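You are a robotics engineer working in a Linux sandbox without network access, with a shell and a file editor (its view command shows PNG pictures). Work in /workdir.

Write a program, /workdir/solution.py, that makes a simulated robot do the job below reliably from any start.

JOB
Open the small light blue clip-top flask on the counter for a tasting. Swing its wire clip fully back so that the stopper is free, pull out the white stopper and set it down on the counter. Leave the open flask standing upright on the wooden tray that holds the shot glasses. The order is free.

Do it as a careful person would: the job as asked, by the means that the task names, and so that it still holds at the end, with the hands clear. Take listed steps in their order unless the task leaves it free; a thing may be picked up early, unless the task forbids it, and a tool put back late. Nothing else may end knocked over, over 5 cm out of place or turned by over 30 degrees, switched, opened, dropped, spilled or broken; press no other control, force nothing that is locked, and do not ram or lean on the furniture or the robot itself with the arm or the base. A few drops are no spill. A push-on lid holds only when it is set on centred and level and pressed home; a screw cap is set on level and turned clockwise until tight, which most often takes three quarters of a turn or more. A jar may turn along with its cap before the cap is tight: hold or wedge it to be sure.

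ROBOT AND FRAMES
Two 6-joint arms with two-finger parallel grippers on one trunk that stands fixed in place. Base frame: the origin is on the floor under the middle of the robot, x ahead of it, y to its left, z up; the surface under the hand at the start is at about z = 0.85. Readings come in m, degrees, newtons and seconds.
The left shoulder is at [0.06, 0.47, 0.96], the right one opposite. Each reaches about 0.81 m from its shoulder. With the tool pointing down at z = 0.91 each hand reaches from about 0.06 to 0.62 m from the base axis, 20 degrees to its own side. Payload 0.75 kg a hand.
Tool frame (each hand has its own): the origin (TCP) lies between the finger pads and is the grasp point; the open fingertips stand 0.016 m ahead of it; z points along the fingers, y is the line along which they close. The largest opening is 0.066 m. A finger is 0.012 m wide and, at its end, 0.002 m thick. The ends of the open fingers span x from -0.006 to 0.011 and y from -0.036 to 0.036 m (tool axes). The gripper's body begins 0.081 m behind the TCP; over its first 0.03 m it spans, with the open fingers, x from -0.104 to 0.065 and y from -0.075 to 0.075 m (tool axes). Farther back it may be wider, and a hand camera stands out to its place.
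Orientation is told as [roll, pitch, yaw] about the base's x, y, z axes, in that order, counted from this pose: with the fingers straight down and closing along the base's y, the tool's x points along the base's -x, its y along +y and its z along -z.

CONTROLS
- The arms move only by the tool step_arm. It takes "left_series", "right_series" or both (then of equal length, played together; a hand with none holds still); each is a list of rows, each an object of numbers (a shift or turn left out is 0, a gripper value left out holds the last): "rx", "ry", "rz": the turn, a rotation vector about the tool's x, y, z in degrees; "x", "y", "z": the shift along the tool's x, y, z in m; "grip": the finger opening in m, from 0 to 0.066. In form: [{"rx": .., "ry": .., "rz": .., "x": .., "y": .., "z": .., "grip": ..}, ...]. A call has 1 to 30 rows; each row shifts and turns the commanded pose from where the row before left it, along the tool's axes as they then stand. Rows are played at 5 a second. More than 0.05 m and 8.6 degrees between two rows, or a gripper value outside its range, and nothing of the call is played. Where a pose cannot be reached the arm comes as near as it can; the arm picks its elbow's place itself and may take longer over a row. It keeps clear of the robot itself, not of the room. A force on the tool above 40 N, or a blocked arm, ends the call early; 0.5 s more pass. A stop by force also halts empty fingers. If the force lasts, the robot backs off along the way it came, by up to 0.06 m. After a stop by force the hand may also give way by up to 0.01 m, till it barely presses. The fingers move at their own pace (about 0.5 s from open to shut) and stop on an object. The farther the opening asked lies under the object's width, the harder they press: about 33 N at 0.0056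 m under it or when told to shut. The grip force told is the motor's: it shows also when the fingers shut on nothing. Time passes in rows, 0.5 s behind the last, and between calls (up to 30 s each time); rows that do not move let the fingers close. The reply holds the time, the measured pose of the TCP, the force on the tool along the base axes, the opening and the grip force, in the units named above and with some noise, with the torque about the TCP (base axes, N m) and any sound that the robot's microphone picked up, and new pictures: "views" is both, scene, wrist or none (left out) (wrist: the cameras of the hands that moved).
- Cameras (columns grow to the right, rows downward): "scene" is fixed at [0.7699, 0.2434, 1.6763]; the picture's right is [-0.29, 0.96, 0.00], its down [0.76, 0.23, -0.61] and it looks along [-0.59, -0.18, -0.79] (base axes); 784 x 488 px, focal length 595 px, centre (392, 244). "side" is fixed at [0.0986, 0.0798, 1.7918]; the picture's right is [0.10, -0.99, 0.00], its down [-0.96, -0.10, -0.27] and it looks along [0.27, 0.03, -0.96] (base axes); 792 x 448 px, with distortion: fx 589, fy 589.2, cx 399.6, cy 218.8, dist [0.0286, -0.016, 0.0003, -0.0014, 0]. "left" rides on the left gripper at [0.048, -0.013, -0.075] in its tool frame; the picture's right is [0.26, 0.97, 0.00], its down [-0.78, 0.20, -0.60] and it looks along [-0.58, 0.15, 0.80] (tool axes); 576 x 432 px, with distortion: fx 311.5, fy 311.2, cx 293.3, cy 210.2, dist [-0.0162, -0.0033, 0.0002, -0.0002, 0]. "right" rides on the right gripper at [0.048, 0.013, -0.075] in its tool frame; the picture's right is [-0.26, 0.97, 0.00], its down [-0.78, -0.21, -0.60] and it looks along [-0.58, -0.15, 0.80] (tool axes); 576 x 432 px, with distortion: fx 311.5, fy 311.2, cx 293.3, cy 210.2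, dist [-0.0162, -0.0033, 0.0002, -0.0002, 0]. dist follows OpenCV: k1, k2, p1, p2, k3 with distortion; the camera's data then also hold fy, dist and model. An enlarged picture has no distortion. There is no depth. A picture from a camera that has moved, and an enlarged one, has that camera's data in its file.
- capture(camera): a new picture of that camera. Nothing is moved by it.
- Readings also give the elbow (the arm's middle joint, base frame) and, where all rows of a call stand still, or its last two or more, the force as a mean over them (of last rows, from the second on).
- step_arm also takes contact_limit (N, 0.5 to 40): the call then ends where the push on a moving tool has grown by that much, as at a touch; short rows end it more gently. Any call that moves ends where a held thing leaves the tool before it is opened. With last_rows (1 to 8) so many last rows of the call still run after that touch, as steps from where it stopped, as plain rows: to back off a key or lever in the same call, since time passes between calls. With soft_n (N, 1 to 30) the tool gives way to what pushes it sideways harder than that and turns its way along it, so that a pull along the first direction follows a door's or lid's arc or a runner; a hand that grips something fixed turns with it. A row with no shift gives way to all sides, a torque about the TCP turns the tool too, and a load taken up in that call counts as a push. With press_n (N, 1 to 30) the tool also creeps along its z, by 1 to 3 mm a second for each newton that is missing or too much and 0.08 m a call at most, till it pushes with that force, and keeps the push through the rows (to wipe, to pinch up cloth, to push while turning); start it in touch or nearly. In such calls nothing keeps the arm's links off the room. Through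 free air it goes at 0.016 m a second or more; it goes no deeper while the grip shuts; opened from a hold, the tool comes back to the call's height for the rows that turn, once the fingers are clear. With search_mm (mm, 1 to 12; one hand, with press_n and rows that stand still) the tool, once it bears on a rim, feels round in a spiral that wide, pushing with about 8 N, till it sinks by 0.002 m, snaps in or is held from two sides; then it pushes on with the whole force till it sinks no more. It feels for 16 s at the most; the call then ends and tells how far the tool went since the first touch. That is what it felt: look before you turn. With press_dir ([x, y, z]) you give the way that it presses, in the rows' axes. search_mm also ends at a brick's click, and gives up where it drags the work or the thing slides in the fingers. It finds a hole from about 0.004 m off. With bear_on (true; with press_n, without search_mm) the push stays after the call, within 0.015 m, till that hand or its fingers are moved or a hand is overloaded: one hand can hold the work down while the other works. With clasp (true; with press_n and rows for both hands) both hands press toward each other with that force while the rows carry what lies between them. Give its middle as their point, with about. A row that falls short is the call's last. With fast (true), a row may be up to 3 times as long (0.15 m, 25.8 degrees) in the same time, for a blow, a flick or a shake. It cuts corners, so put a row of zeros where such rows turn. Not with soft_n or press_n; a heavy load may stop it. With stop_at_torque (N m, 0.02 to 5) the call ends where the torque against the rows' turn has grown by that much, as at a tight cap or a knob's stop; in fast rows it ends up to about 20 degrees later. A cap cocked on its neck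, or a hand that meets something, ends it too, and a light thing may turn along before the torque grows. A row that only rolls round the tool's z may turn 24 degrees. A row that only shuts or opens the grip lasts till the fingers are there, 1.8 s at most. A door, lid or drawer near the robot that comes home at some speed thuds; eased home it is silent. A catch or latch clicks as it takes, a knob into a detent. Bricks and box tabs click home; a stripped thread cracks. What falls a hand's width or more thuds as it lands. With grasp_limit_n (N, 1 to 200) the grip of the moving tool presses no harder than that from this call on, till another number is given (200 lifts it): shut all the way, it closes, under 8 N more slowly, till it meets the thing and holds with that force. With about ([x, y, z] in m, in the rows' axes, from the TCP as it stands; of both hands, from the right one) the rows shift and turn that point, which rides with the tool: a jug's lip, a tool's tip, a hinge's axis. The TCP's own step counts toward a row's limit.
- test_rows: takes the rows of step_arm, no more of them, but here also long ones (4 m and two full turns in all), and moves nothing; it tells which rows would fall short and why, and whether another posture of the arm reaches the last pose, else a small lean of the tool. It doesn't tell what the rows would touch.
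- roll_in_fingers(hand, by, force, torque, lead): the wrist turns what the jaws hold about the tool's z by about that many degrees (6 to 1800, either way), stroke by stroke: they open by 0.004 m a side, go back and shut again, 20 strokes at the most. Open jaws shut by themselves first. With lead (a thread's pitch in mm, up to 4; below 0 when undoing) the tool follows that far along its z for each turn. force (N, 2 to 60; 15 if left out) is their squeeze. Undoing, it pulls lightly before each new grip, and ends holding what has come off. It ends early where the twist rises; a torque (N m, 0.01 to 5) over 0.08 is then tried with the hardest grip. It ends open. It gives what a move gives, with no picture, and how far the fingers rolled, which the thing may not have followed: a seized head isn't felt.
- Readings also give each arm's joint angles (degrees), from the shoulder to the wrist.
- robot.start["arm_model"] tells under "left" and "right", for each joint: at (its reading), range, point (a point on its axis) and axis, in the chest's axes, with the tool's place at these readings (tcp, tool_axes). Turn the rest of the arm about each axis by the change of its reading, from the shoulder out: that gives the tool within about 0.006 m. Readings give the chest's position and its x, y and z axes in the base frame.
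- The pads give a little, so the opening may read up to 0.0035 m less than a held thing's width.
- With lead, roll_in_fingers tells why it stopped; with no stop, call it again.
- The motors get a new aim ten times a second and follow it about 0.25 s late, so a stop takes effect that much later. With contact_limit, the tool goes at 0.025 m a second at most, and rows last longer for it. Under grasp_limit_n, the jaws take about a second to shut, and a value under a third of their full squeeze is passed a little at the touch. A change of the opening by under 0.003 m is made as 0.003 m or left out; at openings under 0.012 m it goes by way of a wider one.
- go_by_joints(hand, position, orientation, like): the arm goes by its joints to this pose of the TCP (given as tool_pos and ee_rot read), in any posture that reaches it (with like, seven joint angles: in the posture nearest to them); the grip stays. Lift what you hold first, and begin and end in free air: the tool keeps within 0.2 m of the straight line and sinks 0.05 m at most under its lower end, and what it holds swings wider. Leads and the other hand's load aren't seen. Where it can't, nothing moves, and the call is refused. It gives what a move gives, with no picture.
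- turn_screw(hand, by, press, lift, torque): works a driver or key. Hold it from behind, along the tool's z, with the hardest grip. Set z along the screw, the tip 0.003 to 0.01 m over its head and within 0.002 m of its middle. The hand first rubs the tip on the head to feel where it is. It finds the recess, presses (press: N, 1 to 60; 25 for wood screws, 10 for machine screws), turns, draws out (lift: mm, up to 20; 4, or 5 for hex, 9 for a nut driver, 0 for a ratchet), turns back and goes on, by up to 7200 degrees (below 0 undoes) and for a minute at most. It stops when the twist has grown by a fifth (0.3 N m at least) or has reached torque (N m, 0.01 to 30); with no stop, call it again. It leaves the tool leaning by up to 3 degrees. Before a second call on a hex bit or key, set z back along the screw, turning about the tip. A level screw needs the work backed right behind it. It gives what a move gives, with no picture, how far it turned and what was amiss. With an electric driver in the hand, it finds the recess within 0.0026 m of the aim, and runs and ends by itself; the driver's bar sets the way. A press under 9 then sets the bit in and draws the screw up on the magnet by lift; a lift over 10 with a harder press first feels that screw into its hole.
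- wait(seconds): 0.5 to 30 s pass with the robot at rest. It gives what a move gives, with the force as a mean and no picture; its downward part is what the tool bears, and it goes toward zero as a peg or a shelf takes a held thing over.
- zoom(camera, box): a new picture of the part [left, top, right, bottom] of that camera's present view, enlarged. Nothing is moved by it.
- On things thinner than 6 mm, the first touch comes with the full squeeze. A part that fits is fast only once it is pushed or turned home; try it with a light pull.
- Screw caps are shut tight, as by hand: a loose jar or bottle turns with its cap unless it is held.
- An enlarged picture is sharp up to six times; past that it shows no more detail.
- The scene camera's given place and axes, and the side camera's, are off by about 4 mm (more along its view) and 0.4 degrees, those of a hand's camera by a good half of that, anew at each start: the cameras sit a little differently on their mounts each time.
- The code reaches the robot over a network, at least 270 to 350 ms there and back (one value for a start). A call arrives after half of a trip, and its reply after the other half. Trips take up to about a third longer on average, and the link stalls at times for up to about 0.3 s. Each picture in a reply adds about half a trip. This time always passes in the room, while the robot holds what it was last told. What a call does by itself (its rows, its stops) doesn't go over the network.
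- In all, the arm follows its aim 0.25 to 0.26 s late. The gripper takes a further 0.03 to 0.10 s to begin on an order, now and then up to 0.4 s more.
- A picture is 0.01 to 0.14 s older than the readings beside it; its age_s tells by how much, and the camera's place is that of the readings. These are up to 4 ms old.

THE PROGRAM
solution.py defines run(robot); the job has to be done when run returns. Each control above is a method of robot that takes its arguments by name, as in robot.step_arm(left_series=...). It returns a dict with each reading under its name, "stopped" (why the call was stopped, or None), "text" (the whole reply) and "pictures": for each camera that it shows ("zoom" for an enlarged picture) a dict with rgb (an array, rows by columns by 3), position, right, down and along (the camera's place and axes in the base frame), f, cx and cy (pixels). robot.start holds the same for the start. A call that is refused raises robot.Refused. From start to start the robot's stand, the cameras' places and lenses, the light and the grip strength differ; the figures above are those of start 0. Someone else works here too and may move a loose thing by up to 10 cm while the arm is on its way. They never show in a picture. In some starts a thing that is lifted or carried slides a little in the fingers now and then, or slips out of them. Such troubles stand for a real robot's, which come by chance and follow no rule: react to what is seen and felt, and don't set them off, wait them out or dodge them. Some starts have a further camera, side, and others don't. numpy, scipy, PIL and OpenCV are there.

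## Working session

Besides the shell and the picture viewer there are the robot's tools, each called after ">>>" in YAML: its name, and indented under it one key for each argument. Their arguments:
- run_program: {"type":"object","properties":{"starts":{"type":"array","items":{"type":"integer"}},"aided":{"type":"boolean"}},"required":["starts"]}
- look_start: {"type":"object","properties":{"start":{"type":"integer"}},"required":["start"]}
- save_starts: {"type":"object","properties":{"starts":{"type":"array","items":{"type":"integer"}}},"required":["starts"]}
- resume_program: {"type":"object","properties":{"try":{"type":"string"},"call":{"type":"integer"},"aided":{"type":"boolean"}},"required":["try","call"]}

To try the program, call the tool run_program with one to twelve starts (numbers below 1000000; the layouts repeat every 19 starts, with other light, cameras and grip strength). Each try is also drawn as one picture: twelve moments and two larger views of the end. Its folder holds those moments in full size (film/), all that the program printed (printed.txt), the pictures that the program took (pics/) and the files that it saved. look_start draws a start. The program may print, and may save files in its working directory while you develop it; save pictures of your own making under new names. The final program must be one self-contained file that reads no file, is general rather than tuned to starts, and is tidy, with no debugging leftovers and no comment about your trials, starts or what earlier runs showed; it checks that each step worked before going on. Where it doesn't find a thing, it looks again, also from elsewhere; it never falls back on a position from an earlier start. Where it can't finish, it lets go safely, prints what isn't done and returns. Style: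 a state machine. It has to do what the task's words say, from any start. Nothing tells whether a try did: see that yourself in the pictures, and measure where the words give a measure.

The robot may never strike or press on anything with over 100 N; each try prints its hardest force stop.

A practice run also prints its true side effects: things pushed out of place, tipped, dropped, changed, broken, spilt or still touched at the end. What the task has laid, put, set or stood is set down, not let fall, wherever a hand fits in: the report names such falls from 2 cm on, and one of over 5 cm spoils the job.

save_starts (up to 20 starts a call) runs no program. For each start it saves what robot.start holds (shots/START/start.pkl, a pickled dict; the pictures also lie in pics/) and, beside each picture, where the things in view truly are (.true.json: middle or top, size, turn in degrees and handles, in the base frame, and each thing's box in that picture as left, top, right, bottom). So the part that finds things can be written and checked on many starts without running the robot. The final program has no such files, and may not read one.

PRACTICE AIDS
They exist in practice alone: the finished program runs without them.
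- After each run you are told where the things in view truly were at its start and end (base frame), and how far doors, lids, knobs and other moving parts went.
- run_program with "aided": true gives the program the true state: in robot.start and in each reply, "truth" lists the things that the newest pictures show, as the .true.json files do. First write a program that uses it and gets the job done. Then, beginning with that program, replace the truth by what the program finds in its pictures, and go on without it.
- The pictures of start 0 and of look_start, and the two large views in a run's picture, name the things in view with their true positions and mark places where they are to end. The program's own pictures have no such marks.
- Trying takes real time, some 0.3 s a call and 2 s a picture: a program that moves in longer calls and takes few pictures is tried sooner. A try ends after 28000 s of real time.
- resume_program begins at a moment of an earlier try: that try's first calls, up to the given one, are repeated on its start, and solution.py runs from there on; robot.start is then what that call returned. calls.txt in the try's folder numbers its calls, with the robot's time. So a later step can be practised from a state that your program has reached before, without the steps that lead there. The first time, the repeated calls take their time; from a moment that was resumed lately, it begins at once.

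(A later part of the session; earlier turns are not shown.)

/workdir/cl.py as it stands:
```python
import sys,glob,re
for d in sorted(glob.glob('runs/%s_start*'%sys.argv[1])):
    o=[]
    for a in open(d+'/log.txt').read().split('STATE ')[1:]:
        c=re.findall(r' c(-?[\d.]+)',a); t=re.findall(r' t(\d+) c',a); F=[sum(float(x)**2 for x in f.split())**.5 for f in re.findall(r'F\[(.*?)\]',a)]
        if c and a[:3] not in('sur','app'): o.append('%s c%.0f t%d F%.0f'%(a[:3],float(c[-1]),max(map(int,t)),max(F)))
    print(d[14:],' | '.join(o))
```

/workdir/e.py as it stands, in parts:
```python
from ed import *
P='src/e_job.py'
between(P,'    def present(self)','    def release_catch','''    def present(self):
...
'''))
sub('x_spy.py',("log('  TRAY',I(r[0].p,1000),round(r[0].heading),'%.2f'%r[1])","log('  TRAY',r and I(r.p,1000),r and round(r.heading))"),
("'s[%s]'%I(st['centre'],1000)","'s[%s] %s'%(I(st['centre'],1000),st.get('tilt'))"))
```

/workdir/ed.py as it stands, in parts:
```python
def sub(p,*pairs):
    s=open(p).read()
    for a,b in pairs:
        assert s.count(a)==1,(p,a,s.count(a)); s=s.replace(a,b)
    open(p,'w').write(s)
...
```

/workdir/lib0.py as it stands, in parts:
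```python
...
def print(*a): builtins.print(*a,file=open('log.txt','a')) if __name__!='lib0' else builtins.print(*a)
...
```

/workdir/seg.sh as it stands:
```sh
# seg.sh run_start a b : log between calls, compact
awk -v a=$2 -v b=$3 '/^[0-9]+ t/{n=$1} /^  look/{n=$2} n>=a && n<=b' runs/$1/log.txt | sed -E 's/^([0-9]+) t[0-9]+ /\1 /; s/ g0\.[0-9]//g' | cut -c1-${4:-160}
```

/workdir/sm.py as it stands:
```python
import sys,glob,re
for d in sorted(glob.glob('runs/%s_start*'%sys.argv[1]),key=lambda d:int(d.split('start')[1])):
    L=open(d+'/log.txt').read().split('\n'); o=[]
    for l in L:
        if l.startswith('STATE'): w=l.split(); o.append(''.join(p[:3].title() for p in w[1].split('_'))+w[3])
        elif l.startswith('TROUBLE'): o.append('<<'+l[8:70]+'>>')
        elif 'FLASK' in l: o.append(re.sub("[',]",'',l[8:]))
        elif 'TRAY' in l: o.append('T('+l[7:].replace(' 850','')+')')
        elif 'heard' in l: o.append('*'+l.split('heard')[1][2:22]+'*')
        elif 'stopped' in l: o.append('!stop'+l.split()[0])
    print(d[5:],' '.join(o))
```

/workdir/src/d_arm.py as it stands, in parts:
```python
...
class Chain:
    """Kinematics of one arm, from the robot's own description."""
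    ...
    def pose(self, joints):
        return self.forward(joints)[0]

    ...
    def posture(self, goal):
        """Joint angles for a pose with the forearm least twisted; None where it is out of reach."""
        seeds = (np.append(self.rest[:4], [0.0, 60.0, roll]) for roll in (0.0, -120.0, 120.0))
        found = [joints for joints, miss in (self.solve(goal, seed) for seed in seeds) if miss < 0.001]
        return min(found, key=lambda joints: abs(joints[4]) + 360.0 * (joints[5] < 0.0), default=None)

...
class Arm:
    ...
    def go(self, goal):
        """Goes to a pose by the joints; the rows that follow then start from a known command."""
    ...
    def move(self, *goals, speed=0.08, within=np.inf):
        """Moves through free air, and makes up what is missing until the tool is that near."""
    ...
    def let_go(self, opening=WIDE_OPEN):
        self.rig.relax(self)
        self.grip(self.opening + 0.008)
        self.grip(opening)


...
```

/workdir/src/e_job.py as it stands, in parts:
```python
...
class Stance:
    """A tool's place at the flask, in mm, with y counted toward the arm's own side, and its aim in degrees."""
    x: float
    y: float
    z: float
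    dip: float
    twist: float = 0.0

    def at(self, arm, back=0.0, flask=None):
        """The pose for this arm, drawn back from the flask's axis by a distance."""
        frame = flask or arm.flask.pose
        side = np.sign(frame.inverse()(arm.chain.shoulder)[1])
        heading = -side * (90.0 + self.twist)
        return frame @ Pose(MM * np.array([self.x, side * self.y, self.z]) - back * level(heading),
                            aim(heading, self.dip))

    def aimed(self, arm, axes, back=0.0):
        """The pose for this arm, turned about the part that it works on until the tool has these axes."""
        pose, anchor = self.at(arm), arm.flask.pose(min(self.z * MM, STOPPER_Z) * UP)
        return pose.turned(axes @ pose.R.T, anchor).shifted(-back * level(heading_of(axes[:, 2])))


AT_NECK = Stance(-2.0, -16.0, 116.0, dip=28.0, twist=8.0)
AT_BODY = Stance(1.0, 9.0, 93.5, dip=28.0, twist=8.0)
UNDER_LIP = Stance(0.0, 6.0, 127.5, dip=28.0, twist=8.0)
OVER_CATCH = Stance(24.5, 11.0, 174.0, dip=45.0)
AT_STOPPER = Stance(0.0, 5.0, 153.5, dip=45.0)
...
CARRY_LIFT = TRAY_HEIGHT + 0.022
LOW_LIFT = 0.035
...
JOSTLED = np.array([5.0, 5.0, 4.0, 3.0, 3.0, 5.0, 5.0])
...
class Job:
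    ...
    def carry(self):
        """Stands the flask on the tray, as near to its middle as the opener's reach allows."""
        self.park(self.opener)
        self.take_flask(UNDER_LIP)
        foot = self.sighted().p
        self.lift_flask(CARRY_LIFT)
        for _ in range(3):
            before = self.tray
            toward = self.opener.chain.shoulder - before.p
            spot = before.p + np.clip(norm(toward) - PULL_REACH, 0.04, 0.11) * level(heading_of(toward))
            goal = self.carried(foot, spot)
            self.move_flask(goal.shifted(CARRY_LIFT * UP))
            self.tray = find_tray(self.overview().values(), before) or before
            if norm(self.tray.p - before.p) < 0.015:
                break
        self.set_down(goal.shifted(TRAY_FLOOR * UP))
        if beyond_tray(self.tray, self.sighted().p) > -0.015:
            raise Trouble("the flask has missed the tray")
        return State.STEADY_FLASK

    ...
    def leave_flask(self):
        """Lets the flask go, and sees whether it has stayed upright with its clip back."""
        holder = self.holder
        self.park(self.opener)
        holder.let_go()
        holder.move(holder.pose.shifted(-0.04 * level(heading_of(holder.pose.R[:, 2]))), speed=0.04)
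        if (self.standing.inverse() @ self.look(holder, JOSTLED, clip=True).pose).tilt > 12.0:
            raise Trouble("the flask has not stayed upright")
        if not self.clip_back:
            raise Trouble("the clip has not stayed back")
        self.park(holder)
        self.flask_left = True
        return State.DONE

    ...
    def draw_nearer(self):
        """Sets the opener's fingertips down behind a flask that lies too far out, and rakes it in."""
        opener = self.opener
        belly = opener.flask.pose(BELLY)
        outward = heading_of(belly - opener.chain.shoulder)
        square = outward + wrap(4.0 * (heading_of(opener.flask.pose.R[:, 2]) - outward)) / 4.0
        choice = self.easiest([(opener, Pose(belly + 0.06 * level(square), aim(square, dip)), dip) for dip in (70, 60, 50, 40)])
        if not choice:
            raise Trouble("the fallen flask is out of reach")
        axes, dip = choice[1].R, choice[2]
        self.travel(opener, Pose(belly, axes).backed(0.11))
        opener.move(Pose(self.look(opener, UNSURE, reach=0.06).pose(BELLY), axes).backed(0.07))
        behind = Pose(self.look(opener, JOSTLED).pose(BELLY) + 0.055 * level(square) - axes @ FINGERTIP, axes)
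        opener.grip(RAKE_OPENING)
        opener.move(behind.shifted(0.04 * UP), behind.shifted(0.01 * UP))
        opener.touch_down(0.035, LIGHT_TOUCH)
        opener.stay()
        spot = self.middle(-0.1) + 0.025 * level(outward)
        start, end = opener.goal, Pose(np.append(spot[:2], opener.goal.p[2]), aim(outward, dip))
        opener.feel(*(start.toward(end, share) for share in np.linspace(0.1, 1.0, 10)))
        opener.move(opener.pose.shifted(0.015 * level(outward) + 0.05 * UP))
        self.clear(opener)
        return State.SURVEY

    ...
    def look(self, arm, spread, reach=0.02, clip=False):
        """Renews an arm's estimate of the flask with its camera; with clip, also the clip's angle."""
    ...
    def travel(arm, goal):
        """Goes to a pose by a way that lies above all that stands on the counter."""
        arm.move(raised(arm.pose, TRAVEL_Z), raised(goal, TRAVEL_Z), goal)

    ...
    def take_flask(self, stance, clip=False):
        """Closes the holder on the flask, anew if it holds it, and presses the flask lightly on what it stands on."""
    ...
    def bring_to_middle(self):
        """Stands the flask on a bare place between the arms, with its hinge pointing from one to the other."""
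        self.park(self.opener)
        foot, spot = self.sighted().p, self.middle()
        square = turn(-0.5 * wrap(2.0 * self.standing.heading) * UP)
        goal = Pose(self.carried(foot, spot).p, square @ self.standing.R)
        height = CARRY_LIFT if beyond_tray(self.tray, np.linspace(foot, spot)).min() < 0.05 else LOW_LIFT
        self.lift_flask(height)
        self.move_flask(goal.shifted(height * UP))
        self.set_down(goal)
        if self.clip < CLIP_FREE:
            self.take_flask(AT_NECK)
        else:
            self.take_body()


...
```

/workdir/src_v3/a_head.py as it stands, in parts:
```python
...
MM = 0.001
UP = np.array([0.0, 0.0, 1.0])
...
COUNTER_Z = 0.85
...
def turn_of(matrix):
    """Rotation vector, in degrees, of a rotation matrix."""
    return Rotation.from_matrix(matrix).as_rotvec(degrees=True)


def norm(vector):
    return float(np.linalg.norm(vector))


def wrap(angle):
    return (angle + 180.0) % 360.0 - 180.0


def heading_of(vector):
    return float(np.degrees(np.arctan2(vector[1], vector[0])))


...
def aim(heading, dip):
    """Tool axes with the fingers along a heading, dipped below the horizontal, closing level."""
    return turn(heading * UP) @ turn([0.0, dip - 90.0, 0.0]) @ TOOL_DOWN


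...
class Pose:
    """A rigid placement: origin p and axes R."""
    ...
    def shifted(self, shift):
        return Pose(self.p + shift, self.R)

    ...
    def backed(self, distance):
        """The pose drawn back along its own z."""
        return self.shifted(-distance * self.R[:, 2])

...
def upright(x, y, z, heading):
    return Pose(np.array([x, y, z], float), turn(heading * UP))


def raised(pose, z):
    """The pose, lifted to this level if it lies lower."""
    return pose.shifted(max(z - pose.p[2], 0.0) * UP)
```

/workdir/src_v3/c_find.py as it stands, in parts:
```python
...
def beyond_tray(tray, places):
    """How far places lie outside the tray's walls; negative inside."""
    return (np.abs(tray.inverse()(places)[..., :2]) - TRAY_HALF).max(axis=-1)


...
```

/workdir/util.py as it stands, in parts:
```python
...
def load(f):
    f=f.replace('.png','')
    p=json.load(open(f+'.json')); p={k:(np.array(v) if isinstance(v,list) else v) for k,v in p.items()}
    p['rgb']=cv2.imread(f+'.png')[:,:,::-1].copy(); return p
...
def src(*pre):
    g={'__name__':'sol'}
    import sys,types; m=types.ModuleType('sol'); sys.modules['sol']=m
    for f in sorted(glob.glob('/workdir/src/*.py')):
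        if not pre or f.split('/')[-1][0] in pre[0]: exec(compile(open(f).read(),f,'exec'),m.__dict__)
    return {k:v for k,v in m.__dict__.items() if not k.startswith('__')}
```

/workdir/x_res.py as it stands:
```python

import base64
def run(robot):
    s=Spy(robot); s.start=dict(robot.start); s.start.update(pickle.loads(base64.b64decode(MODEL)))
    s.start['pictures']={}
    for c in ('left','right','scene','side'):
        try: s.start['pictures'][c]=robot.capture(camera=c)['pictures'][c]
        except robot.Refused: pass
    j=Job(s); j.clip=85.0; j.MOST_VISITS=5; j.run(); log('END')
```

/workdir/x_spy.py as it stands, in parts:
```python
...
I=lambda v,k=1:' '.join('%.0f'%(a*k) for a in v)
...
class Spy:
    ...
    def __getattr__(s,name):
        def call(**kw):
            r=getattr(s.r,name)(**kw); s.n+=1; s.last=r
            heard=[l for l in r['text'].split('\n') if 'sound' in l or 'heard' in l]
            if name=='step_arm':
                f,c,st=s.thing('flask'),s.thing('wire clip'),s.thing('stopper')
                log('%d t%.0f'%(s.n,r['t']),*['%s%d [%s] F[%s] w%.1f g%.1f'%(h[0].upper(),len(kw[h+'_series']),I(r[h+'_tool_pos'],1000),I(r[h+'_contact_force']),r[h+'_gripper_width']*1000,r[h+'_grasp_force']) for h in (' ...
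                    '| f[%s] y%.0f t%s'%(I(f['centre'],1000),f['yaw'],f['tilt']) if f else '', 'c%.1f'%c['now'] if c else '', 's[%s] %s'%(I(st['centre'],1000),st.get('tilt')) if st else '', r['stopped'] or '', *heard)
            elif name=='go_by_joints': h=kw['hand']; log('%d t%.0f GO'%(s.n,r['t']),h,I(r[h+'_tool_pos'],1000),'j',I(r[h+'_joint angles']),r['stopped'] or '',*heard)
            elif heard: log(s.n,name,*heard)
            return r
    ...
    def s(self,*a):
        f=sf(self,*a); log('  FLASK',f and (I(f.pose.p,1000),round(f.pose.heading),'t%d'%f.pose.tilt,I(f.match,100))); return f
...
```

```bash
cd /workdir; python3 sm.py 038; python3 cl.py 038; for s in 44 47 48; do echo == $s; grep -n "STATE carry" -A26 runs/038_start$s/log.txt | head -28 | sed -E 's/^[0-9]+[-:]//; s/^([0-9]+) t[0-9]+ /\1 /; s/ g0\.[0-9]//g' | cut -c1-135; done
```

```text
038_start44 Sur0 T(430 202 0) (384 -59 850 178 t0 53 80 47) App6 (384 -59 850 178 t0 53 81 47) HolNec17 Pre30 RelCat36 HolBod62 SwiCli78 SwiCli101 HolBod120 SwiCli137 Car158 <<carry the left hand does not get to its place at the flask>> Rec185 Sur192 T(430 202 0) (383 -59 850 -165 t0 46 87 53) App198 (383 -59 850 -165 t0 46 87 53) HolBod209 <<hold_body the left arm does not reach [ 0.36 -0.02  0.96]>> Rec226 Sur230 T(430 202 0) (386 -59 850 -165 t0 47 87 44) App236 (386 -59 850 -165 t0 47 87 44) HolBod247 Pre256 SwiCli262 Car283 <<carry the left hand does not get to its place at the flask>> Rec312 Sur319 T(430 202 0) (389 -59 850 -163 t0 48 87 54) App325 (389 -59 850 -163 t0 49 87 54) HolBod336 Car347 <<carry the left arm does not reach [ 0.37 -0.02  1.  ]>> Rec354 Sur358 T(430 202 0) (391 -60 850 -163 t0 49 87 53) App364 (391 -60 850 -163 t0 49 87 53) HolBod375 Car385 T(430 202 0) SteFla431 PulSto447 *pop* LaySto465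 LeaFla485
038_start47 Sur0 T(540 250 0) (493 -10 850 176 t0 35 80 38) App6 (493 -10 850 178 t0 36 81 38) HolNec17 Pre27 RelCat73 HolBod107 SwiCli123 Car145 T(540 252 0) SteFla191 PulSto207 *pop* LaySto232 LeaFla252
038_start48 Sur0 T(476 194 0) (437 -62 850 178 t0 48 84 41) App6 (437 -62 850 179 t0 48 85 40) HolNec17 Pre27 RelCat33 HolNec64 Pre80 RelCat86 HolBod109 SwiCli126 Car151 <<carry the left hand does not get to its place at the flask>> Rec178 Sur185 T(478 194 0) (436 -50 850 -169 t0 47 89 43) App191 (436 -50 850 -169 t0 47 89 43) HolBod202 Car212 <<carry the left hand does not get to its place at the flask>> Rec238 Sur242 T(476 194 0) (438 -51 850 -162 t0 47 89 51) App248 (438 -51 850 -162 t0 47 89 52) HolBod259 Car269 <<carry the left hand does not get to its place at the flask>> Rec294 Sur298 T(476 194 0) (441 -52 850 -157 t0 53 89 55) App304 (441 -52 850 -157 t0 52 90 54) HolBod315 <<hold_body the left arm does not reach [ 0.42 -0.    0.97]>> Rec315 Sur319 T(476 194 0) (441 -52 850 -157 t0 53 89 55) App325 (441 -52 850 -157 t0 52 90 55) HolBod336 <<hold_body the left arm does not reach [ 0.42 -0.01  0.97]>> Rec336 Sur340 T(476 194 0) (441 -52 850 -156 t0 53 89 53) App346 (441 -52 850 -157 t0 52 90 52) HolBod357 <<hold_body the left arm does not reach [ 0.42 -0.    0.97]>> Rec357 Sur361 T(476 194 0) (441 -52 850 -157 t0 53 89 54) App367 (441 -52 850 -157 t0 52 90 54) HolBod378 <<hold_body the left arm does not reach [ 0.42 -0.    0.97]>> Rec378 Sur382 T(476 194 0) (441 -52 850 -156 t0 53 89 54) App388 (441 -52 850 -157 t0 52 90 53) HolBod399 <<hold_body the left arm does not reach [ 0.42 -0.    0.96]>> Rec399 Sur403 T(476 194 0) (442 -52 850 -156 t0 53 89 50) App409 (442 -52 850 -156 t0 52 90 50) HolBod420 Car430 !stop462 <<carry stopped in row 9 (left hand):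 the held thing left the to>> Rec463 Sur470 T(476 194 0) (447 -50 850 -158 t0 53 89 54) App476 (447 -50 850 -158 t0 52 90 53) HolBod487 Car503 <<carry the left hand does not get to its place at the flask>> Rec533
44 hol c0 t1 F19 | pre c0 t1 F7 | rel c19 t3 F26 | hol c16 t3 F21 | swi c78 t1 F19 | swi c80 t0 F21 | hol c79 t2 F18 | swi c85 t2 F18 | car c85 t8 F18 | rec c84 t3 F9 | hol c79 t1 F18 | rec c79 t0 F8 | hol c79 t3 F16 | pre c79 t3 F12 | swi c84 t3 F19 | car c85 t11 F20 | rec c85 t7 F9 | hol c81 t1 F18 | car c81 t1 F19 | rec c81 t0 F9 | hol c81 t1 F17 | car c85 t2 F20 | ste c84 t2 F16 | pul c84 t0 F21 | lay c84 t0 F9 | lea c84 t0 F16
47 hol c0 t1 F21 | pre c0 t2 F25 | rel c14 t5 F23 | hol c14 t2 F19 | swi c85 t1 F21 | car c85 t5 F21 | ste c85 t5 F15 | pul c85 t1 F24 | lay c85 t0 F11 | lea c85 t0 F15
48 hol c0 t0 F19 | pre c0 t0 F15 | rel c6 t4 F27 | hol c6 t3 F23 | pre c6 t0 F9 | rel c18 t4 F27 | hol c15 t4 F22 | swi c85 t1 F22 | car c85 t7 F21 | rec c85 t7 F9 | hol c85 t0 F15 | car c85 t4 F19 | rec c85 t2 F9 | hol c85 t0 F15 | car c85 t6 F18 | rec c85 t6 F10 | rec c85 t0 F8 | rec c85 t0 F8 | rec c85 t0 F6 | rec c85 t0 F9 | rec c84 t0 F8 | hol c84 t0 F16 | car c85 t3 F20 | rec c85 t0 F19 | hol c84 t2 F19 | car c84 t2 F20 | rec c84 t0 F17
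== 44
STATE carry call 158
159 R7 [385 -160 1071] F[15 9 2] w40.0 | f[384 -60 920] y-81 t2 c85.0 s[385 -59 992] 2 
160 GO right 302 -268 1111 j 22 -27 0 115 32 67 -55 
161 L6 [385 -52 942] F[-1 1 -1] w26.2 g17.6 | f[384 -60 920] y-81 t2 c85.0 s[385 -59 992] 2 
162 L2 [385 -52 942] F[-1 2 -2] w34.2 | f[387 -60 920] y-81 t1 c85.0 s[391 -59 992] 1 
163 L2 [385 -52 942] F[3 -3 -2] w66.0 | f[386 -60 920] y-81 t0 c85.0 s[390 -60 991] 0 
164 L6 [373 -14 960] F[10 -14 -6] w66.0 | f[386 -60 920] y-81 t0 c85.0 s[390 -60 991] 0 
  look 166 l d [2.2 -1.0 0.5] r [0.0 0.0 1.5] m 76 58 53 clip 85 tool [8.9 -46.5 110.2] h97
167 L9 [386 -42 982] F[-8 13 3] w66.0 | f[386 -60 920] y-81 t0 c85.0 s[390 -60 991] 0 
  look 169 l d [-1.1 -0.4 0.2] r [0.2 0.4 0.5] m 74 60 47 clip 85 tool [0.8 -17.1 131.4] h97
170 L3 [387 -54 982] F[-9 14 4] w66.0 | f[386 -64 921] y-80 t3 c85.0 s[389 -68 992] 3 
171 L2 [387 -54 981] F[-5 4 6] w66.0 | f[385 -65 921] y-80 t4 c85.0 s[388 -68 992] 4 
172 L2 [387 -55 981] F[-12 12 4] w66.0 | f[385 -65 921] y-80 t4 c85.0 s[388 -69 992] 4 
  look 174 l d [-2.5 -7.1 0.3] r [1.0 -1.0 -0.1] m 77 55 37 clip 85 tool [-1.4 -10.9 130.0] h97
175 L2 [386 -59 981] F[-7 9 6] w66.0 | f[385 -68 921] y-79 t6 c85.0 s[388 -75 992] 6 
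176 L2 [386 -59 980] F[-4 3 6] w66.0 | f[385 -68 921] y-79 t6 c85.0 s[386 -74 992] 6 
177 L2 [386 -59 980] F[-3 2 8] w66.0 | f[385 -68 921] y-79 t6 c85.0 s[386 -74 992] 6 
  look 179 l d [-1.0 -5.6 0.5] r [0.8 -1.2 0.0] m 78 56 44 clip 85 tool [-1.2 -11.6 128.4] h96
180 L2 [386 -62 980] F[-10 13 5] w66.0 | f[385 -69 921] y-79 t7 c85.0 s[386 -77 992] 7 
  look 182 l d [-1.2 -2.4 -0.4] r [1.1 -0.4 -0.0] m 80 51 39 clip 85 tool [-2.3 -10.8 129.0] h96
183 L2 [385 -65 980] F[-10 12 6] w66.0 | f[385 -71 921] y-79 t8 c85.0 s[386 -80 992] 8 
  look 185 l d [0.1 -3.8 0.2] r [0.9 -0.5 -0.0] m 81 55 47 clip 85 tool [-1.7 -11.9 127.9] h96
TROUBLE carry the left hand does not get to its place at the flask
STATE recover call 185
186 L4 [386 -65 981] F[4 -3 2] w66.0 R4 [301 -268 1110] F[1 1 -2] w40.0 | f[384 -63 920] y-73 t3 c85.0 s[384 -64 992] 3 
187 R2 [301 -268 1110] F[3 2 -1] w40.0 | f[384 -63 920] y-73 t3 c85.0 s[385 -64 992] 3 
188 R2 [301 -268 1110] F[2 1 -2] w48.0 | f[384 -63 920] y-73 t3 c85.0 s[385 -64 992] 3 
--
== 47
STATE carry call 145
146 R7 [399 -142 1071] F[16 11 2] w40.3 | f[405 -46 920] y-86 t1 c84.7 s[408 -47 992] 1 
147 GO right 303 -267 1111 j 22 -27 0 115 32 66 -55 
148 L6 [399 -42 938] F[-4 8 -2] w25.9 g24.6 | f[405 -46 920] y-85 t0 c84.7 s[408 -47 992] 0 
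149 L2 [399 -42 938] F[0 -1 0] w33.9 | f[404 -46 920] y-83 t0 c84.4 s[407 -45 991] 0 
150 L2 [399 -42 938] F[0 -1 0] w65.9 | f[404 -46 920] y-83 t0 c84.4 s[407 -45 991] 0 
151 L6 [394 -5 965] F[11 -13 -6] w65.9 | f[404 -46 920] y-83 t0 c84.4 s[407 -45 991] 0 
  look 153 l d [-2.8 0.5 -0.5] r [1.8 0.9 2.9] m 77 65 44 clip 85 tool [0.1 -44.3 119.8] h95
154 L8 [396 -32 975] F[-9 12 2] w65.9 | f[404 -46 920] y-83 t0 c85.0 s[407 -46 991] 0 
  look 156 l d [0.5 0.1 0.4] r [-2.4 -0.8 0.7] m 74 72 50 clip 85 tool [1.8 -18.0 131.9] h97
157 L3 [398 -45 971] F[-10 14 1] w65.9 | f[402 -48 920] y-81 t2 c85.0 s[404 -50 992] 2 
158 L2 [399 -44 972] F[13 -14 -3] w65.9 | f[402 -47 920] y-81 t1 c85.0 s[405 -47 992] 1 
159 L2 [399 -43 968] F[-10 11 1] w65.9 | f[400 -46 920] y-81 t3 c85.0 s[400 -47 992] 3 
  look 161 l d [-6.8 -0.8 0.9] r [0.4 -1.8 -0.2] m 67 66 37 clip 85 tool [-7.0 -6.6 124.5] h96
162 L2 [394 -46 972] F[12 -11 -5] w65.9 | f[401 -47 920] y-81 t2 c85.0 s[402 -47 992] 2 
163 L2 [394 -45 972] F[13 -13 -3] w65.9 | f[401 -46 920] y-81 t2 c85.0 s[402 -46 992] 2 
164 L2 [394 -46 972] F[10 -8 2] w65.9 | f[400 -47 920] y-81 t3 c85.0 s[400 -47 992] 3 
  look 166 l d [0.0 -0.9 -0.1] r [0.5 -0.7 0.1] m 73 67 47 clip 85 tool [-0.8 -5.4 128.5] h96
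167 L2 [393 -45 970] F[6 -7 0] w18.9 g6.6 | f[399 -47 920] y-81 t2 c85.0 s[401 -47 992] 2 
168 L2 [393 -45 970] F[5 -7 0] w18.6 g22.9 | f[400 -47 920] y-81 t2 c85.0 s[401 -47 992] 2 
169 L2 [394 -46 970] F[5 -4 9] w18.6 g22.8 | f[400 -47 920] y-81 t1 c85.0 s[402 -47 992] 1 
170 L2 [394 -46 970] F[4 -3 10] w18.6 g23.1 | f[400 -47 920] y-81 t1 c85.0 s[402 -47 992] 1 
  SIGHT 407 -44 850
173 L9 [392 -46 1050] F[-1 -0 -12] w17.9 g21.9 | f[395 -49 974] y-85 t0 c85.0 s[399 -48 1046] 0 
  look 175 l d [2.9 -5.3 -19.7] r [3.4 3.9 0.1] m 52 21 10 clip 85 tool [1.7 -12.0 147.0] h97
176 L4 [390 -41 1072] F[14 -16 0] w17.9 g21.6 | f[400 -48 996] y-84 t5 c85.0 s[398 -43 1068] 5 
177 L19 [462 156 1074] F[14 -9 -2] w17.9 g21.2 | f[474 154 995] y-65 t5 c85.0 s[471 157 1067] 5 
== 48
STATE carry call 151
152 R7 [432 -141 1072] F[18 10 4] w40.2 | f[436 -48 920] y-79 t0 c85.0 s[439 -47 991] 0 
153 GO right 302 -267 1110 j 22 -27 0 115 32 66 -54 
154 L6 [446 -37 948] F[-5 4 -2] w25.6 g29.7 | f[436 -48 920] y-79 t0 c85.0 s[439 -47 991] 0 
155 L2 [446 -37 948] F[-4 4 -1] w33.6 | f[436 -48 920] y-79 t0 c85.0 s[439 -47 991] 0 
156 L2 [447 -37 948] F[1 1 -1] w65.6 | f[436 -48 920] y-79 t0 c85.0 s[439 -47 991] 0 
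157 L6 [434 2 964] F[12 -14 -6] w65.6 | f[436 -48 920] y-79 t0 c85.0 s[439 -47 991] 0 
  look 159 l d [1.9 3.1 0.2] r [-0.5 1.1 0.7] m 75 56 50 clip 83 tool [7.2 -44.5 111.6] h98
160 L9 [444 -22 991] F[-11 12 2] w65.6 | f[436 -48 920] y-79 t0 c85.0 s[439 -47 991] 0 
  look 162 l d [-2.3 0.5 -0.6] r [1.0 1.0 0.3] m 75 52 36 clip 83 tool [-1.5 -15.8 135.4] h98
163 L3 [446 -32 987] F[-12 11 3] w65.8 | f[436 -49 920] y-79 t1 c85.0 s[439 -50 992] 1 
164 L2 [444 -33 986] F[0 -1 5] w65.8 | f[435 -50 920] y-79 t2 c85.0 s[437 -51 992] 2 
165 L2 [443 -33 986] F[-2 -1 8] w65.8 | f[434 -50 920] y-79 t2 c85.0 s[436 -51 992] 2 
  look 167 l d [-2.9 -5.1 0.4] r [0.9 -1.2 0.2] m 75 53 45 clip 83 tool [-1.8 -9.5 129.5] h97
168 L2 [442 -37 986] F[-10 12 4] w65.8 | f[433 -52 921] y-79 t4 c85.0 s[435 -56 992] 4 
169 L2 [442 -37 986] F[-5 4 5] w66.0 | f[433 -52 921] y-79 t4 c85.0 s[434 -56 992] 4 
170 L2 [442 -37 985] F[-5 2 6] w66.0 | f[433 -52 921] y-79 t4 c85.0 s[434 -56 992] 4 
  look 172 l d [-1.9 -3.6 -0.1] r [0.4 -1.1 0.3] m 78 49 42 clip 83 tool [-2.4 -9.1 129.2] h96
173 L2 [442 -40 985] F[-10 12 5] w66.0 | f[433 -53 921] y-79 t5 c85.0 s[433 -58 992] 5 
  look 175 l d [-1.0 -2.8 0.2] r [0.5 -0.8 0.2] m 79 49 40 clip 83 tool [-2.5 -9.3 128.9] h96
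176 L2 [440 -42 985] F[-10 11 4] w65.8 | f[432 -55 921] y-79 t7 c85.0 s[431 -61 992] 7 
  look 178 l d [-1.9 -3.1 0.0] r [1.0 -1.0 0.1] m 80 47 46 clip 83 tool [-2.4 -9.6 128.1] h95
TROUBLE carry the left hand does not get to its place at the flask
STATE recover call 178
179 L4 [440 -42 985] F[-3 2 0] w66.0 g1.0 R4 [301 -268 1110] F[-0 1 -3] w40.2 | f[432 -55 921] y-79 t7 c85.0 s[431 -61 992] 7 
180 R2 [301 -268 1110] F[-0 2 -4] w40.2 | f[432 -55 921] y-79 t7 c85.0 s[431 -61 992] 7 
181 R2 [301 -268 1110] F[2 3 -2] w48.2 | f[432 -55 921] y-79 t7 c85.0 s[431 -61 992] 7 
--
```

```bash
cd /workdir && python3 - <<'EOF'
from ed import *
sub('src/e_job.py',
('''UNDER_LIP = Stance(0.0, 6.0, 127.5, dip=28.0, twist=8.0)
''',''),
('''            holder.let_go()
            holder.move(holder.pose.backed(0.045), speed=0.05)
            self.look(holder, JOSTLED)
        holder.move(stance.at(holder).backed(0.045), stance.at(holder).backed(0.012), speed=0.05)
''','''            holder.let_go()
            self.look(holder, JOSTLED)
        holder.move(stance.at(holder, back=0.01))
'''),
('''        self.take_flask(UNDER_LIP)
''',''))
sub('x_spy.py',("'%s%d [%s] F[%s] w%.1f g%.1f'%(h[0].upper(),len(kw[h+'_series']),I(r[h+'_tool_pos'],1000),","'%s%d [%s] j(%s) F[%s] w%.1f g%.1f'%(h[0].upper(),len(kw[h+'_series']),I(r[h+'_tool_pos'],1000),I(r[h+'_joint angles'][3:]),"))
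EOF
grep -c UNDER_LIP src/e_job.py; sh seg.sh 038_start48 304 320 150; echo; sh seg.sh 038_start44 198 230 150
cat > t41.py <<'EOF'
from util import *; globals().update(src()); import pickle,types
np.set_printoptions(suppress=True,precision=0,linewidth=200)
st=pickle.load(open('shots/0/start.pkl','rb'))
a=types.SimpleNamespace(chain=Chain(st,'left')); print(a.chain.limits)
for p in ((.39,-.06),(.44,-.05),(.49,-.01)):
    print(p)
    for h in (150,165,180,190,195,200,205,210,220,240):
        f=upright(*p,.85,h)
        print(' ',h,[a.chain.posture(s.at(a,b,f))[3:] for s,b in ((AT_NECK,.1),(AT_NECK,.05),(AT_NECK,0),(AT_BODY,.01),(AT_BODY,0))], a.chain.posture(AT_BODY.at(a,0,f).shifted(.084*UP))[3:])
EOF
python3 t41.py
```

```text
0
305 L26 [395 18 966] F[-2 -1 5] w66.0 | f[441 -51 920] y-67 t0 c84.9 s[445 -50 991] 0 
  FLASK ('441 -52 850', -157, 't0', '52 90 54')
  look 311 l d [12.3 10.5 4.9] r [-4.0 -2.2 1.7] m 61 65 41 clip 84 tool [27.4 -81.5 117.4] h96
313 L5 [435 -16 968] F[-8 12 4] w66.0 | f[441 -51 920] y-67 t0 c84.9 s[445 -50 991] 0 
  look 315 l d [-1.2 -0.0 -0.9] r [2.7 2.5 4.9] m 73 64 53 clip 84 tool [1.8 -31.8 114.2] h93
STATE hold_body call 315
TROUBLE hold_body the left arm does not reach [ 0.42 -0.    0.97]
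STATE recover call 315
316 L3 [435 -16 968] F[4 -4 -0] w66.0 R3 [301 -270 1109] F[3 3 2] w66.0 | f[441 -51 920] y-67 t0 c84.9 s[445 -50 991] 0 
317 GO right 301 -270 1109 j 22 -28 0 116 32 67 -54 
318 L11 [393 46 1067] F[1 -5 -6] w66.0 | f[441 -51 920] y-67 t0 c84.9 s[445 -50 991] 0 
319 GO left 301 266 1110 j 22 -27 0 116 32 66 -54 
STATE survey call 319
320 GO left 301 267 1110 j 22 -27 0 116 32 66 -54 

199 L26 [351 19 966] F[1 -3 5] w66.0 | f[386 -60 920] y-74 t0 c84.0 s[389 -60 991] 0 
  FLASK ('383 -59 850', -165, 't0', '46 87 53')
  look 205 l d [6.9 0.0 0.4] r [-0.4 0.3 1.5] m 75 63 43 clip 85 tool [14.6 -85.8 116.2] h97
207 L5 [376 -27 964] F[-6 14 3] w66.0 | f[386 -60 920] y-74 t0 c84.0 s[389 -60 991] 0 
  look 209 l d [0.5 -0.3 -0.0] r [-0.0 1.0 5.4] m 71 59 51 clip 83 tool [0.4 -35.1 113.3] h93
STATE hold_body call 209
210 L7 [381 -42 946] F[-6 16 3] w66.0 | f[386 -60 920] y-74 t0 c84.0 s[389 -60 991] 0 
  look 212 l d [-0.3 0.6 -0.7] r [0.8 -0.2 -0.0] m 71 58 43 clip 83 tool [1.0 -18.0 95.9] h98
213 L3 [385 -49 940] F[-5 16 4] w66.0 | f[386 -60 920] y-74 t0 c84.0 s[389 -60 991] 0 
214 L2 [386 -50 940] F[-5 14 3] w66.0 | f[386 -60 920] y-74 t0 c84.0 s[389 -60 991] 0 
  look 216 l d [0.4 0.2 -0.4] r [-0.0 0.1 0.0] m 69 60 46 clip 83 tool [0.5 -8.8 91.1] h98
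217 L2 [384 -51 940] F[-6 12 4] w30.7 g6.5 | f[386 -60 920] y-74 t0 c84.0 s[390 -59 991] 0 
218 L2 [384 -52 941] F[-6 11 4] w29.6 g17.6 | f[386 -61 920] y-76 t1 c78.7 s[388 -60 992] 1 
219 L2 [385 -52 941] F[-3 -0 8] w29.6 g17.8 | f[386 -61 920] y-75 t1 c78.7 s[389 -61 992] 1 
220 L2 [385 -52 941] F[-1 2 9] w29.6 g17.7 | f[387 -61 920] y-76 t1 c78.7 s[390 -62 992] 1 
221 L6 [386 -52 941] F[-0 3 -4] w29.6 g17.1 | f[388 -61 920] y-75 t1 c78.7 s[391 -61 992] 1 
222 L2 [385 -53 941] F[1 1 -1] w37.6 | f[388 -60 920] y-75 t0 c78.8 s[391 -59 992] 0 
223 L2 [385 -52 940] F[-1 6 -2] w65.6 | f[388 -60 920] y-75 t0 c78.8 s[392 -59 991] 0 
224 L6 [365 -19 960] F[8 -16 -3] w65.6 | f[388 -60 920] y-75 t0 c78.8 s[392 -59 991] 0 
  look 226 l d [1.6 0.1 0.2] r [1.3 0.0 3.5] m 65 65 54 clip 83 tool [7.2 -45.5 109.6] h94
TROUBLE hold_body the left arm does not reach [ 0.36 -0.02  0.96]
STATE recover call 226
227 L3 [365 -19 960] F[1 1 -3] w65.6 R3 [302 -269 1110] F[2 1 -2] w66.0 | f[388 -60 920] y-75 t0 c78.8 s[392 -59 991] 0 
228 GO right 302 -269 1110 j 22 -27 0 115 31 67 -54 
229 L11 [328 45 1069] F[0 -1 -8] w65.6 | f[388 -60 920] y-75 t0 c78.8 s[392 -59 991] 0 
230 GO left 302 268 1111 j 22 -27 0 116 31 66 -54 
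STATE survey call 230
[[-175. -104.    0.    2. -175. -105. -175.]
 [ 175.   70.    0.  178.  175.  126.  175.]]
(0.39, -0.06)
  150 [array([  71.,   66.,   71., -102.]), array([ 66.,  66.,  67., -98.]), array([ 59.,  65.,  64., -92.]), array([ 66.,  67.,  65., -99.]), array([ 64.,  67.,  64., -98.])] [ 56.  62.  70. -86.]
  165 [array([  91.,   75.,   52., -105.]), array([ 83.,  73.,  49., -99.]), array([ 73.,  70.,  46., -92.]), array([  82.,   75.,   47., -102.]), array([  80.,   75.,   47., -100.])] [ 73.  64.  51. -84.]
  180 [array([ 105.,   89.,   34., -109.]), array([  95.,   84.,   31., -101.]), array([ 82.,  76.,  29., -90.]), array([  93.,   88.,   30., -105.]), array([  90.,   86.,   29., -103.])] [ 84.  65.  32. -78.]
  190 [array([ 111.,  105.,   21., -117.]), array([  99.,   95.,   18., -106.]), array([ 86.,  78.,  17., -87.]), array([  97.,  102.,   18., -112.]), array([  94.,   99.,   17., -109.])] [ 88.  59.  20. -67.]
  195 [array([ 113.,  119.,   15., -127.]), array([ 101.,  105.,   12., -112.]), array([ 87.,  78.,  11., -84.]), array([  98.,  114.,   13., -121.]), array([  96.,  110.,   12., -116.])] [ 89.  51.  14. -56.]
  200 [array([ 114.,  145.,   10., -149.]), array([ 102.,  128.,    7., -131.]), array([ 88.,  71.,   5., -74.]), array([  99.,  140.,    8., -143.]), array([  96.,  135.,    7., -138.])] [ 90.  30.  10. -32.]
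  205 [array([114.,  11.,  -9., -10.]), array([102.,  19.,  -4., -19.]), array([ 88., -44.,   2.,  44.]), array([ 99.,  13.,  -6., -12.]), array([ 96.,  15.,  -5., -14.])] [90. -9.  8. 10.]
  210 [array([ 113., -131.,   12.,  137.]), array([ 101., -115.,    9.,  119.]), array([ 88., -76.,   7.,  80.]), array([  99., -126.,   10.,  131.]), array([  96., -121.,    9.,  125.])] [ 90. -41.  12.  45.]
  220 [array([ 110., -100.,   24.,  114.]), array([ 99., -92.,  21., 104.]), array([ 85., -78.,  19.,  88.]), array([ 96., -98.,  20., 110.]), array([ 94., -95.,  20., 107.])] [ 87. -61.  23.  71.]
  240 [array([ 94., -77.,  49., 106.]), array([ 86., -75.,  46., 100.]), array([ 75., -71.,  43.,  91.]), array([ 84., -77.,  44., 102.]), array([ 82., -77.,  43., 100.])] [ 76. -65.  47.  83.]
(0.44, -0.05)
  150 [array([ 55.,  64.,  77., -97.]), array([ 50.,  63.,  74., -92.]), array([ 42.,  62.,  71., -86.]), array([ 50.,  64.,  72., -94.]), array([ 48.,  64.,  71., -93.])] [ 36.  60.  78. -80.]
  165 [array([  81.,   71.,   58., -101.]), array([ 73.,  69.,  54., -95.]), array([ 62.,  66.,  52., -88.]), array([ 71.,  71.,  53., -97.]), array([ 69.,  70.,  52., -96.])] [ 61.  62.  57. -81.]
  180 [array([  97.,   82.,   39., -105.]), array([ 86.,  77.,  36., -96.]), array([ 74.,  70.,  34., -85.]), array([ 84.,  80.,  35., -99.]), array([ 82.,  79.,  34., -97.])] [ 75.  62.  38. -76.]
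  190 [array([ 104.,   93.,   26., -109.]), array([ 92.,  85.,  23., -98.]), array([ 78.,  71.,  22., -81.]), array([  90.,   89.,   23., -102.]), array([ 87.,  86.,  22., -99.])] [ 80.  59.  26. -68.]
  195 [array([ 107.,  102.,   20., -114.]), array([ 94.,  90.,  17., -99.]), array([ 80.,  69.,  16., -77.]), array([  92.,   96.,   17., -105.]), array([  89.,   92.,   16., -101.])] [ 82.  53.  20. -60.]
  200 [array([ 108.,  116.,   13., -124.]), array([  96.,   97.,   11., -103.]), array([ 81.,  64.,  11., -69.]), array([  93.,  106.,   11., -112.]), array([  90.,  100.,   10., -106.])] [ 84.  42.  15. -47.]
  205 [array([ 109.,  146.,    8., -149.]), array([  96.,  116.,    5., -119.]), array([ 82.,  42.,   5., -44.]), array([  94.,  133.,    6., -135.]), array([  91.,  123.,    5., -125.])] [ 84.  21.  11. -22.]
  210 [array([ 109., -158.,    8.,  160.]), array([  97., -131.,    3.,  132.]), array([ 82., -29.,   5.,  30.]), array([  94., -149.,    4.,  150.]), array([  91., -139.,    3.,  140.])] [ 84. -12.  11.  13.]
  220 [array([ 107., -105.,   18.,  115.]), array([ 95., -91.,  15., 100.]), array([ 80., -69.,  15.,  75.]), array([ 92., -98.,  15., 106.]), array([ 89., -94.,  15., 102.])] [ 83. -51.  19.  57.]
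  240 [array([ 94., -79.,  43., 104.]), array([ 84., -75.,  40.,  96.]), array([ 71., -69.,  39.,  86.]), array([ 82., -77.,  39.,  98.]), array([ 79., -76.,  38.,  96.])] [ 72. -62.  43.  78.]
(0.49, -0.01)Traceback (most recent call last):
  File "/workdir/t41.py", line 9, in <module>
    print(' ',h,[a.chain.posture(s.at(a,b,f))[3:] for s,b in ((AT_NECK,.1),(AT_NECK,.05),(AT_NECK,0),(AT_BODY,.01),(AT_BODY,0))], a.chain.posture(AT_BODY.at(a,0,f).shifted(.084*UP))[3:])
                                                                                                                                  ~~~~~~~~~~~~~~~~~~~~~~~~~~~~~~~~~~~~~~~~~~~~~~~~~~~^^^^
TypeError: 'NoneType' object is not subscriptable
```

```bash
cd /workdir && python3 - <<'EOF'
from ed import *
sub('src/e_job.py',
('''    """A tool's place at the flask, in mm, with y counted toward the arm's own side, and its aim in degrees."""
''','''    """A tool's place at the flask, in mm, with y counted toward the arm's own side, and its aim in degrees.

    skew is the least angle between the tool's heading and the arm's; it keeps the wrist from going straight.
    """
'''),
('''    twist: float = 0.0
''','''    twist: float = 0.0
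    skew: float = 0.0
'''),
('''        return frame @ Pose(MM * np.array([self.x''','''        skew = wrap(frame.heading + heading - heading_of(frame.p - arm.chain.shoulder))
        if abs(skew) < self.skew:
            frame = frame @ upright(0.0, 0.0, 0.0, np.copysign(self.skew, skew - self.twist) - skew)
        return frame @ Pose(MM * np.array([self.x'''),
('116.0, dip=28.0, twist=8.0)','116.0, dip=28.0, twist=8.0, skew=17.0)'),
('93.5, dip=28.0, twist=8.0)','93.5, dip=28.0, twist=8.0, skew=17.0)'),
('''        height = CARRY_LIFT if beyond_tray(self.tray, np.linspace(foot, spot)).min() < 0.05 else LOW_LIFT
''','''        simple = beyond_tray(self.tray, np.linspace(foot, spot)).min() > 0.05 and norm(turn_of(square)) < 20.0
        height = LOW_LIFT if simple else CARRY_LIFT
'''),
('''aim(square, dip)), dip) for dip in (70, 60, 50, 40)])''','''aim(square, dip))) for dip in (70, 60, 50, 40)])'''),
('''        axes, dip = choice[1].R, choice[2]
        self.travel(opener, Pose(belly, axes).backed(0.11))
''','''        axes = choice[1].R
        opener.go(raised(Pose(belly, axes).backed(0.11), COUNTER_Z + 0.12))
'''),
('aim(outward, dip))','aim(outward, 70.0))'))
EOF
sed -i 's/,(.49,-.01))/)/' t41.py; python3 t41.py | cut -c1-215 | sed 's/array//g' | sed -n 3,11p; sh mk.sh x_res.py tmp/model.py && python3 -c "import solution"
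```

```text
(0.39, -0.06)
  150 [([  71.,   66.,   71., -102.]), ([ 66.,  66.,  67., -98.]), ([ 59.,  65.,  64., -92.]), ([ 66.,  67.,  65., -99.]), ([ 64.,  67.,  64., -98.])] [ 56.  62.  70. -86.]
  165 [([  91.,   75.,   52., -105.]), ([ 83.,  73.,  49., -99.]), ([ 73.,  70.,  46., -92.]), ([  82.,   75.,   47., -102.]), ([  80.,   75.,   47., -100.])] [ 73.  64.  51. -84.]
  180 [([ 105.,   89.,   34., -109.]), ([  95.,   84.,   31., -101.]), ([ 82.,  76.,  29., -90.]), ([  93.,   88.,   30., -105.]), ([  90.,   86.,   29., -103.])] [ 84.  65.  32. -78.]
  190 [([ 110.,   99.,   25., -114.]), ([  98.,   91.,   22., -104.]), ([ 85.,  78.,  20., -88.]), ([  96.,   96.,   22., -109.]), ([  93.,   94.,   21., -106.])] [ 87.  62.  24. -72.]
  195 [([ 110.,   99.,   25., -114.]), ([  98.,   91.,   22., -104.]), ([ 85.,  78.,  20., -88.]), ([  96.,   96.,   22., -109.]), ([  93.,   94.,   21., -106.])] [ 87.  62.  24. -72.]
  200 [([ 110.,   99.,   25., -114.]), ([  98.,   91.,   22., -104.]), ([ 85.,  78.,  20., -88.]), ([  96.,   96.,   22., -109.]), ([  93.,   94.,   21., -106.])] [ 87.  62.  24. -72.]
  205 [([ 110.,   99.,   25., -114.]), ([  98.,   91.,   22., -104.]), ([ 85.,  78.,  20., -88.]), ([  96.,   96.,   22., -109.]), ([  93.,   94.,   21., -106.])] [ 87.  62.  24. -72.]
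  210 [([ 110.,   99.,   25., -114.]), ([  98.,   91.,   22., -104.]), ([ 85.,  78.,  20., -88.]), ([  96.,   96.,   22., -109.]), ([  93.,   94.,   21., -106.])] [ 87.  62.  24. -72.]
```

>>> resume_program:
  try: "038_start48"
  call: 319
  aided: true

```text
start 48: the program ran to its end; ended at 856 s after 212 calls; force stops 0; side effects: none; picture: runs/039_start48/film.png
truly, at the start (base frame, m): wire clip middle [0.44, -0.06, 0.988], turned to 0.0 degrees (shut 0.0, open 85.0); blue clip top flask middle [0.436, -0.06, 0.92], turned -90.0 degrees; wooden tray middle [0.48, 0.2, 0.881], turned -90.0 degrees; bottle stopper middle [0.44, -0.06, 0.991], turned -90.0 degrees; kitchen scale tare button middle [0.554, -0.805, 0.869], slid to -0.0 (shut 0.0, open 0.002); shot glass middle [0.44, 0.31, 0.889], turned -90.0 degrees; ceramic tasting cup middle [0.58, -0.6, 0.879], turned -90.0 degrees; kitchen scale middle [0.64, -0.75, 0.859], turned -90.0 degrees; shot glass middle [0.54, 0.31, 0.889], turned -90.0 degrees; funnel middle [0.58, -0.96, 0.912], turned -60.0 degrees; certificate card middle [0.6, -0.5, 0.85], its own corners [[0.558, -0.439, 0.85], [0.567, -0.566, 0.85], [0.642, -0.561, 0.85], [0.633, -0.434, 0.85]], 100% lying open
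truly, at the end (base frame, m): wire clip middle [0.424, 0.129, 0.975], turned to 83.8 degrees (shut 0.0, open 85.0); blue clip top flask middle [0.441, 0.141, 0.929], turned -55.0 degrees; wooden tray middle [0.48, 0.2, 0.881], turned -90.0 degrees; shot glass middle [0.44, 0.31, 0.889], turned -90.0 degrees; shot glass middle [0.54, 0.31, 0.889], turned -90.0 degrees; bottle stopper middle [0.413, -0.064, 0.858], turned -81.0 degrees; certificate card middle [0.58, -0.36, 0.85], its own corners [[0.549, -0.293, 0.85], [0.536, -0.419, 0.85], [0.611, -0.427, 0.85], [0.624, -0.301, 0.85]], 100% lying open
truly, parts that move: wire clip turns from 0 (shut) to 85 (open) degrees: 0 at the start, 0 to 85 on the way, 83.8 at the end; kitchen scale tare button slides from 0 (shut) to 2 (open) mm: -0 at the start, -0 to -0 on the way, -0 at the end; second base unit drawer slides from 0 (shut) to 475 (open) mm: 0 at the start, 0 to 0 on the way, 0 at the end
```

>>> resume_program:
  try: "035_start44"
  call: 112
  aided: true

```text
start 44: the program ran to its end; ended at 536 s after 238 calls; force stops 0; side effects: none; picture: runs/040_start44/film.png
truly, at the start (base frame, m): wire clip middle [0.39, -0.06, 0.988], turned to 0.0 degrees (shut 0.0, open 85.0); blue clip top flask middle [0.386, -0.06, 0.92], turned -90.0 degrees; wooden tray middle [0.43, 0.2, 0.881], turned -90.0 degrees; bottle stopper middle [0.39, -0.06, 0.991], turned -90.0 degrees; shot glass middle [0.39, 0.31, 0.889], turned -90.0 degrees; shot glass middle [0.49, 0.31, 0.889], turned -90.0 degrees
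truly, at the end (base frame, m): wire clip middle [0.39, 0.146, 0.975], turned to 85.0 degrees (shut 0.0, open 85.0); blue clip top flask middle [0.407, 0.157, 0.929], turned -57.0 degrees; wooden tray middle [0.43, 0.2, 0.881], turned -90.0 degrees; shot glass middle [0.39, 0.31, 0.889], turned -90.0 degrees; shot glass middle [0.49, 0.31, 0.889], turned -90.0 degrees; bottle stopper middle [0.41, -0.044, 0.858], turned -65.0 degrees; certificate card middle [0.53, -0.36, 0.85], its own corners [[0.499, -0.293, 0.85], [0.486, -0.419, 0.85], [0.561, -0.427, 0.85], [0.574, -0.301, 0.85]], 100% lying open; top base unit drawer middle [0.429, -0.405, 0.735], slid to 0.0 (shut 0.0, open 0.475); certificate card middle [0.55, -0.5, 0.85], its own corners [[0.508, -0.439, 0.85], [0.517, -0.566, 0.85], [0.592, -0.561, 0.85], [0.583, -0.434, 0.85]], 100% lying open
truly, parts that move: wire clip turns from 0 (shut) to 85 (open) degrees: 0 at the start, 0 to 85 on the way, 85 at the end; top base unit drawer slides from 0 (shut) to 475 (open) mm: 0 at the start, 0 to 0 on the way, 0 at the end; second base unit drawer slides from 0 (shut) to 475 (open) mm: 0 at the start, 0 to 0 on the way, 0 at the end
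```

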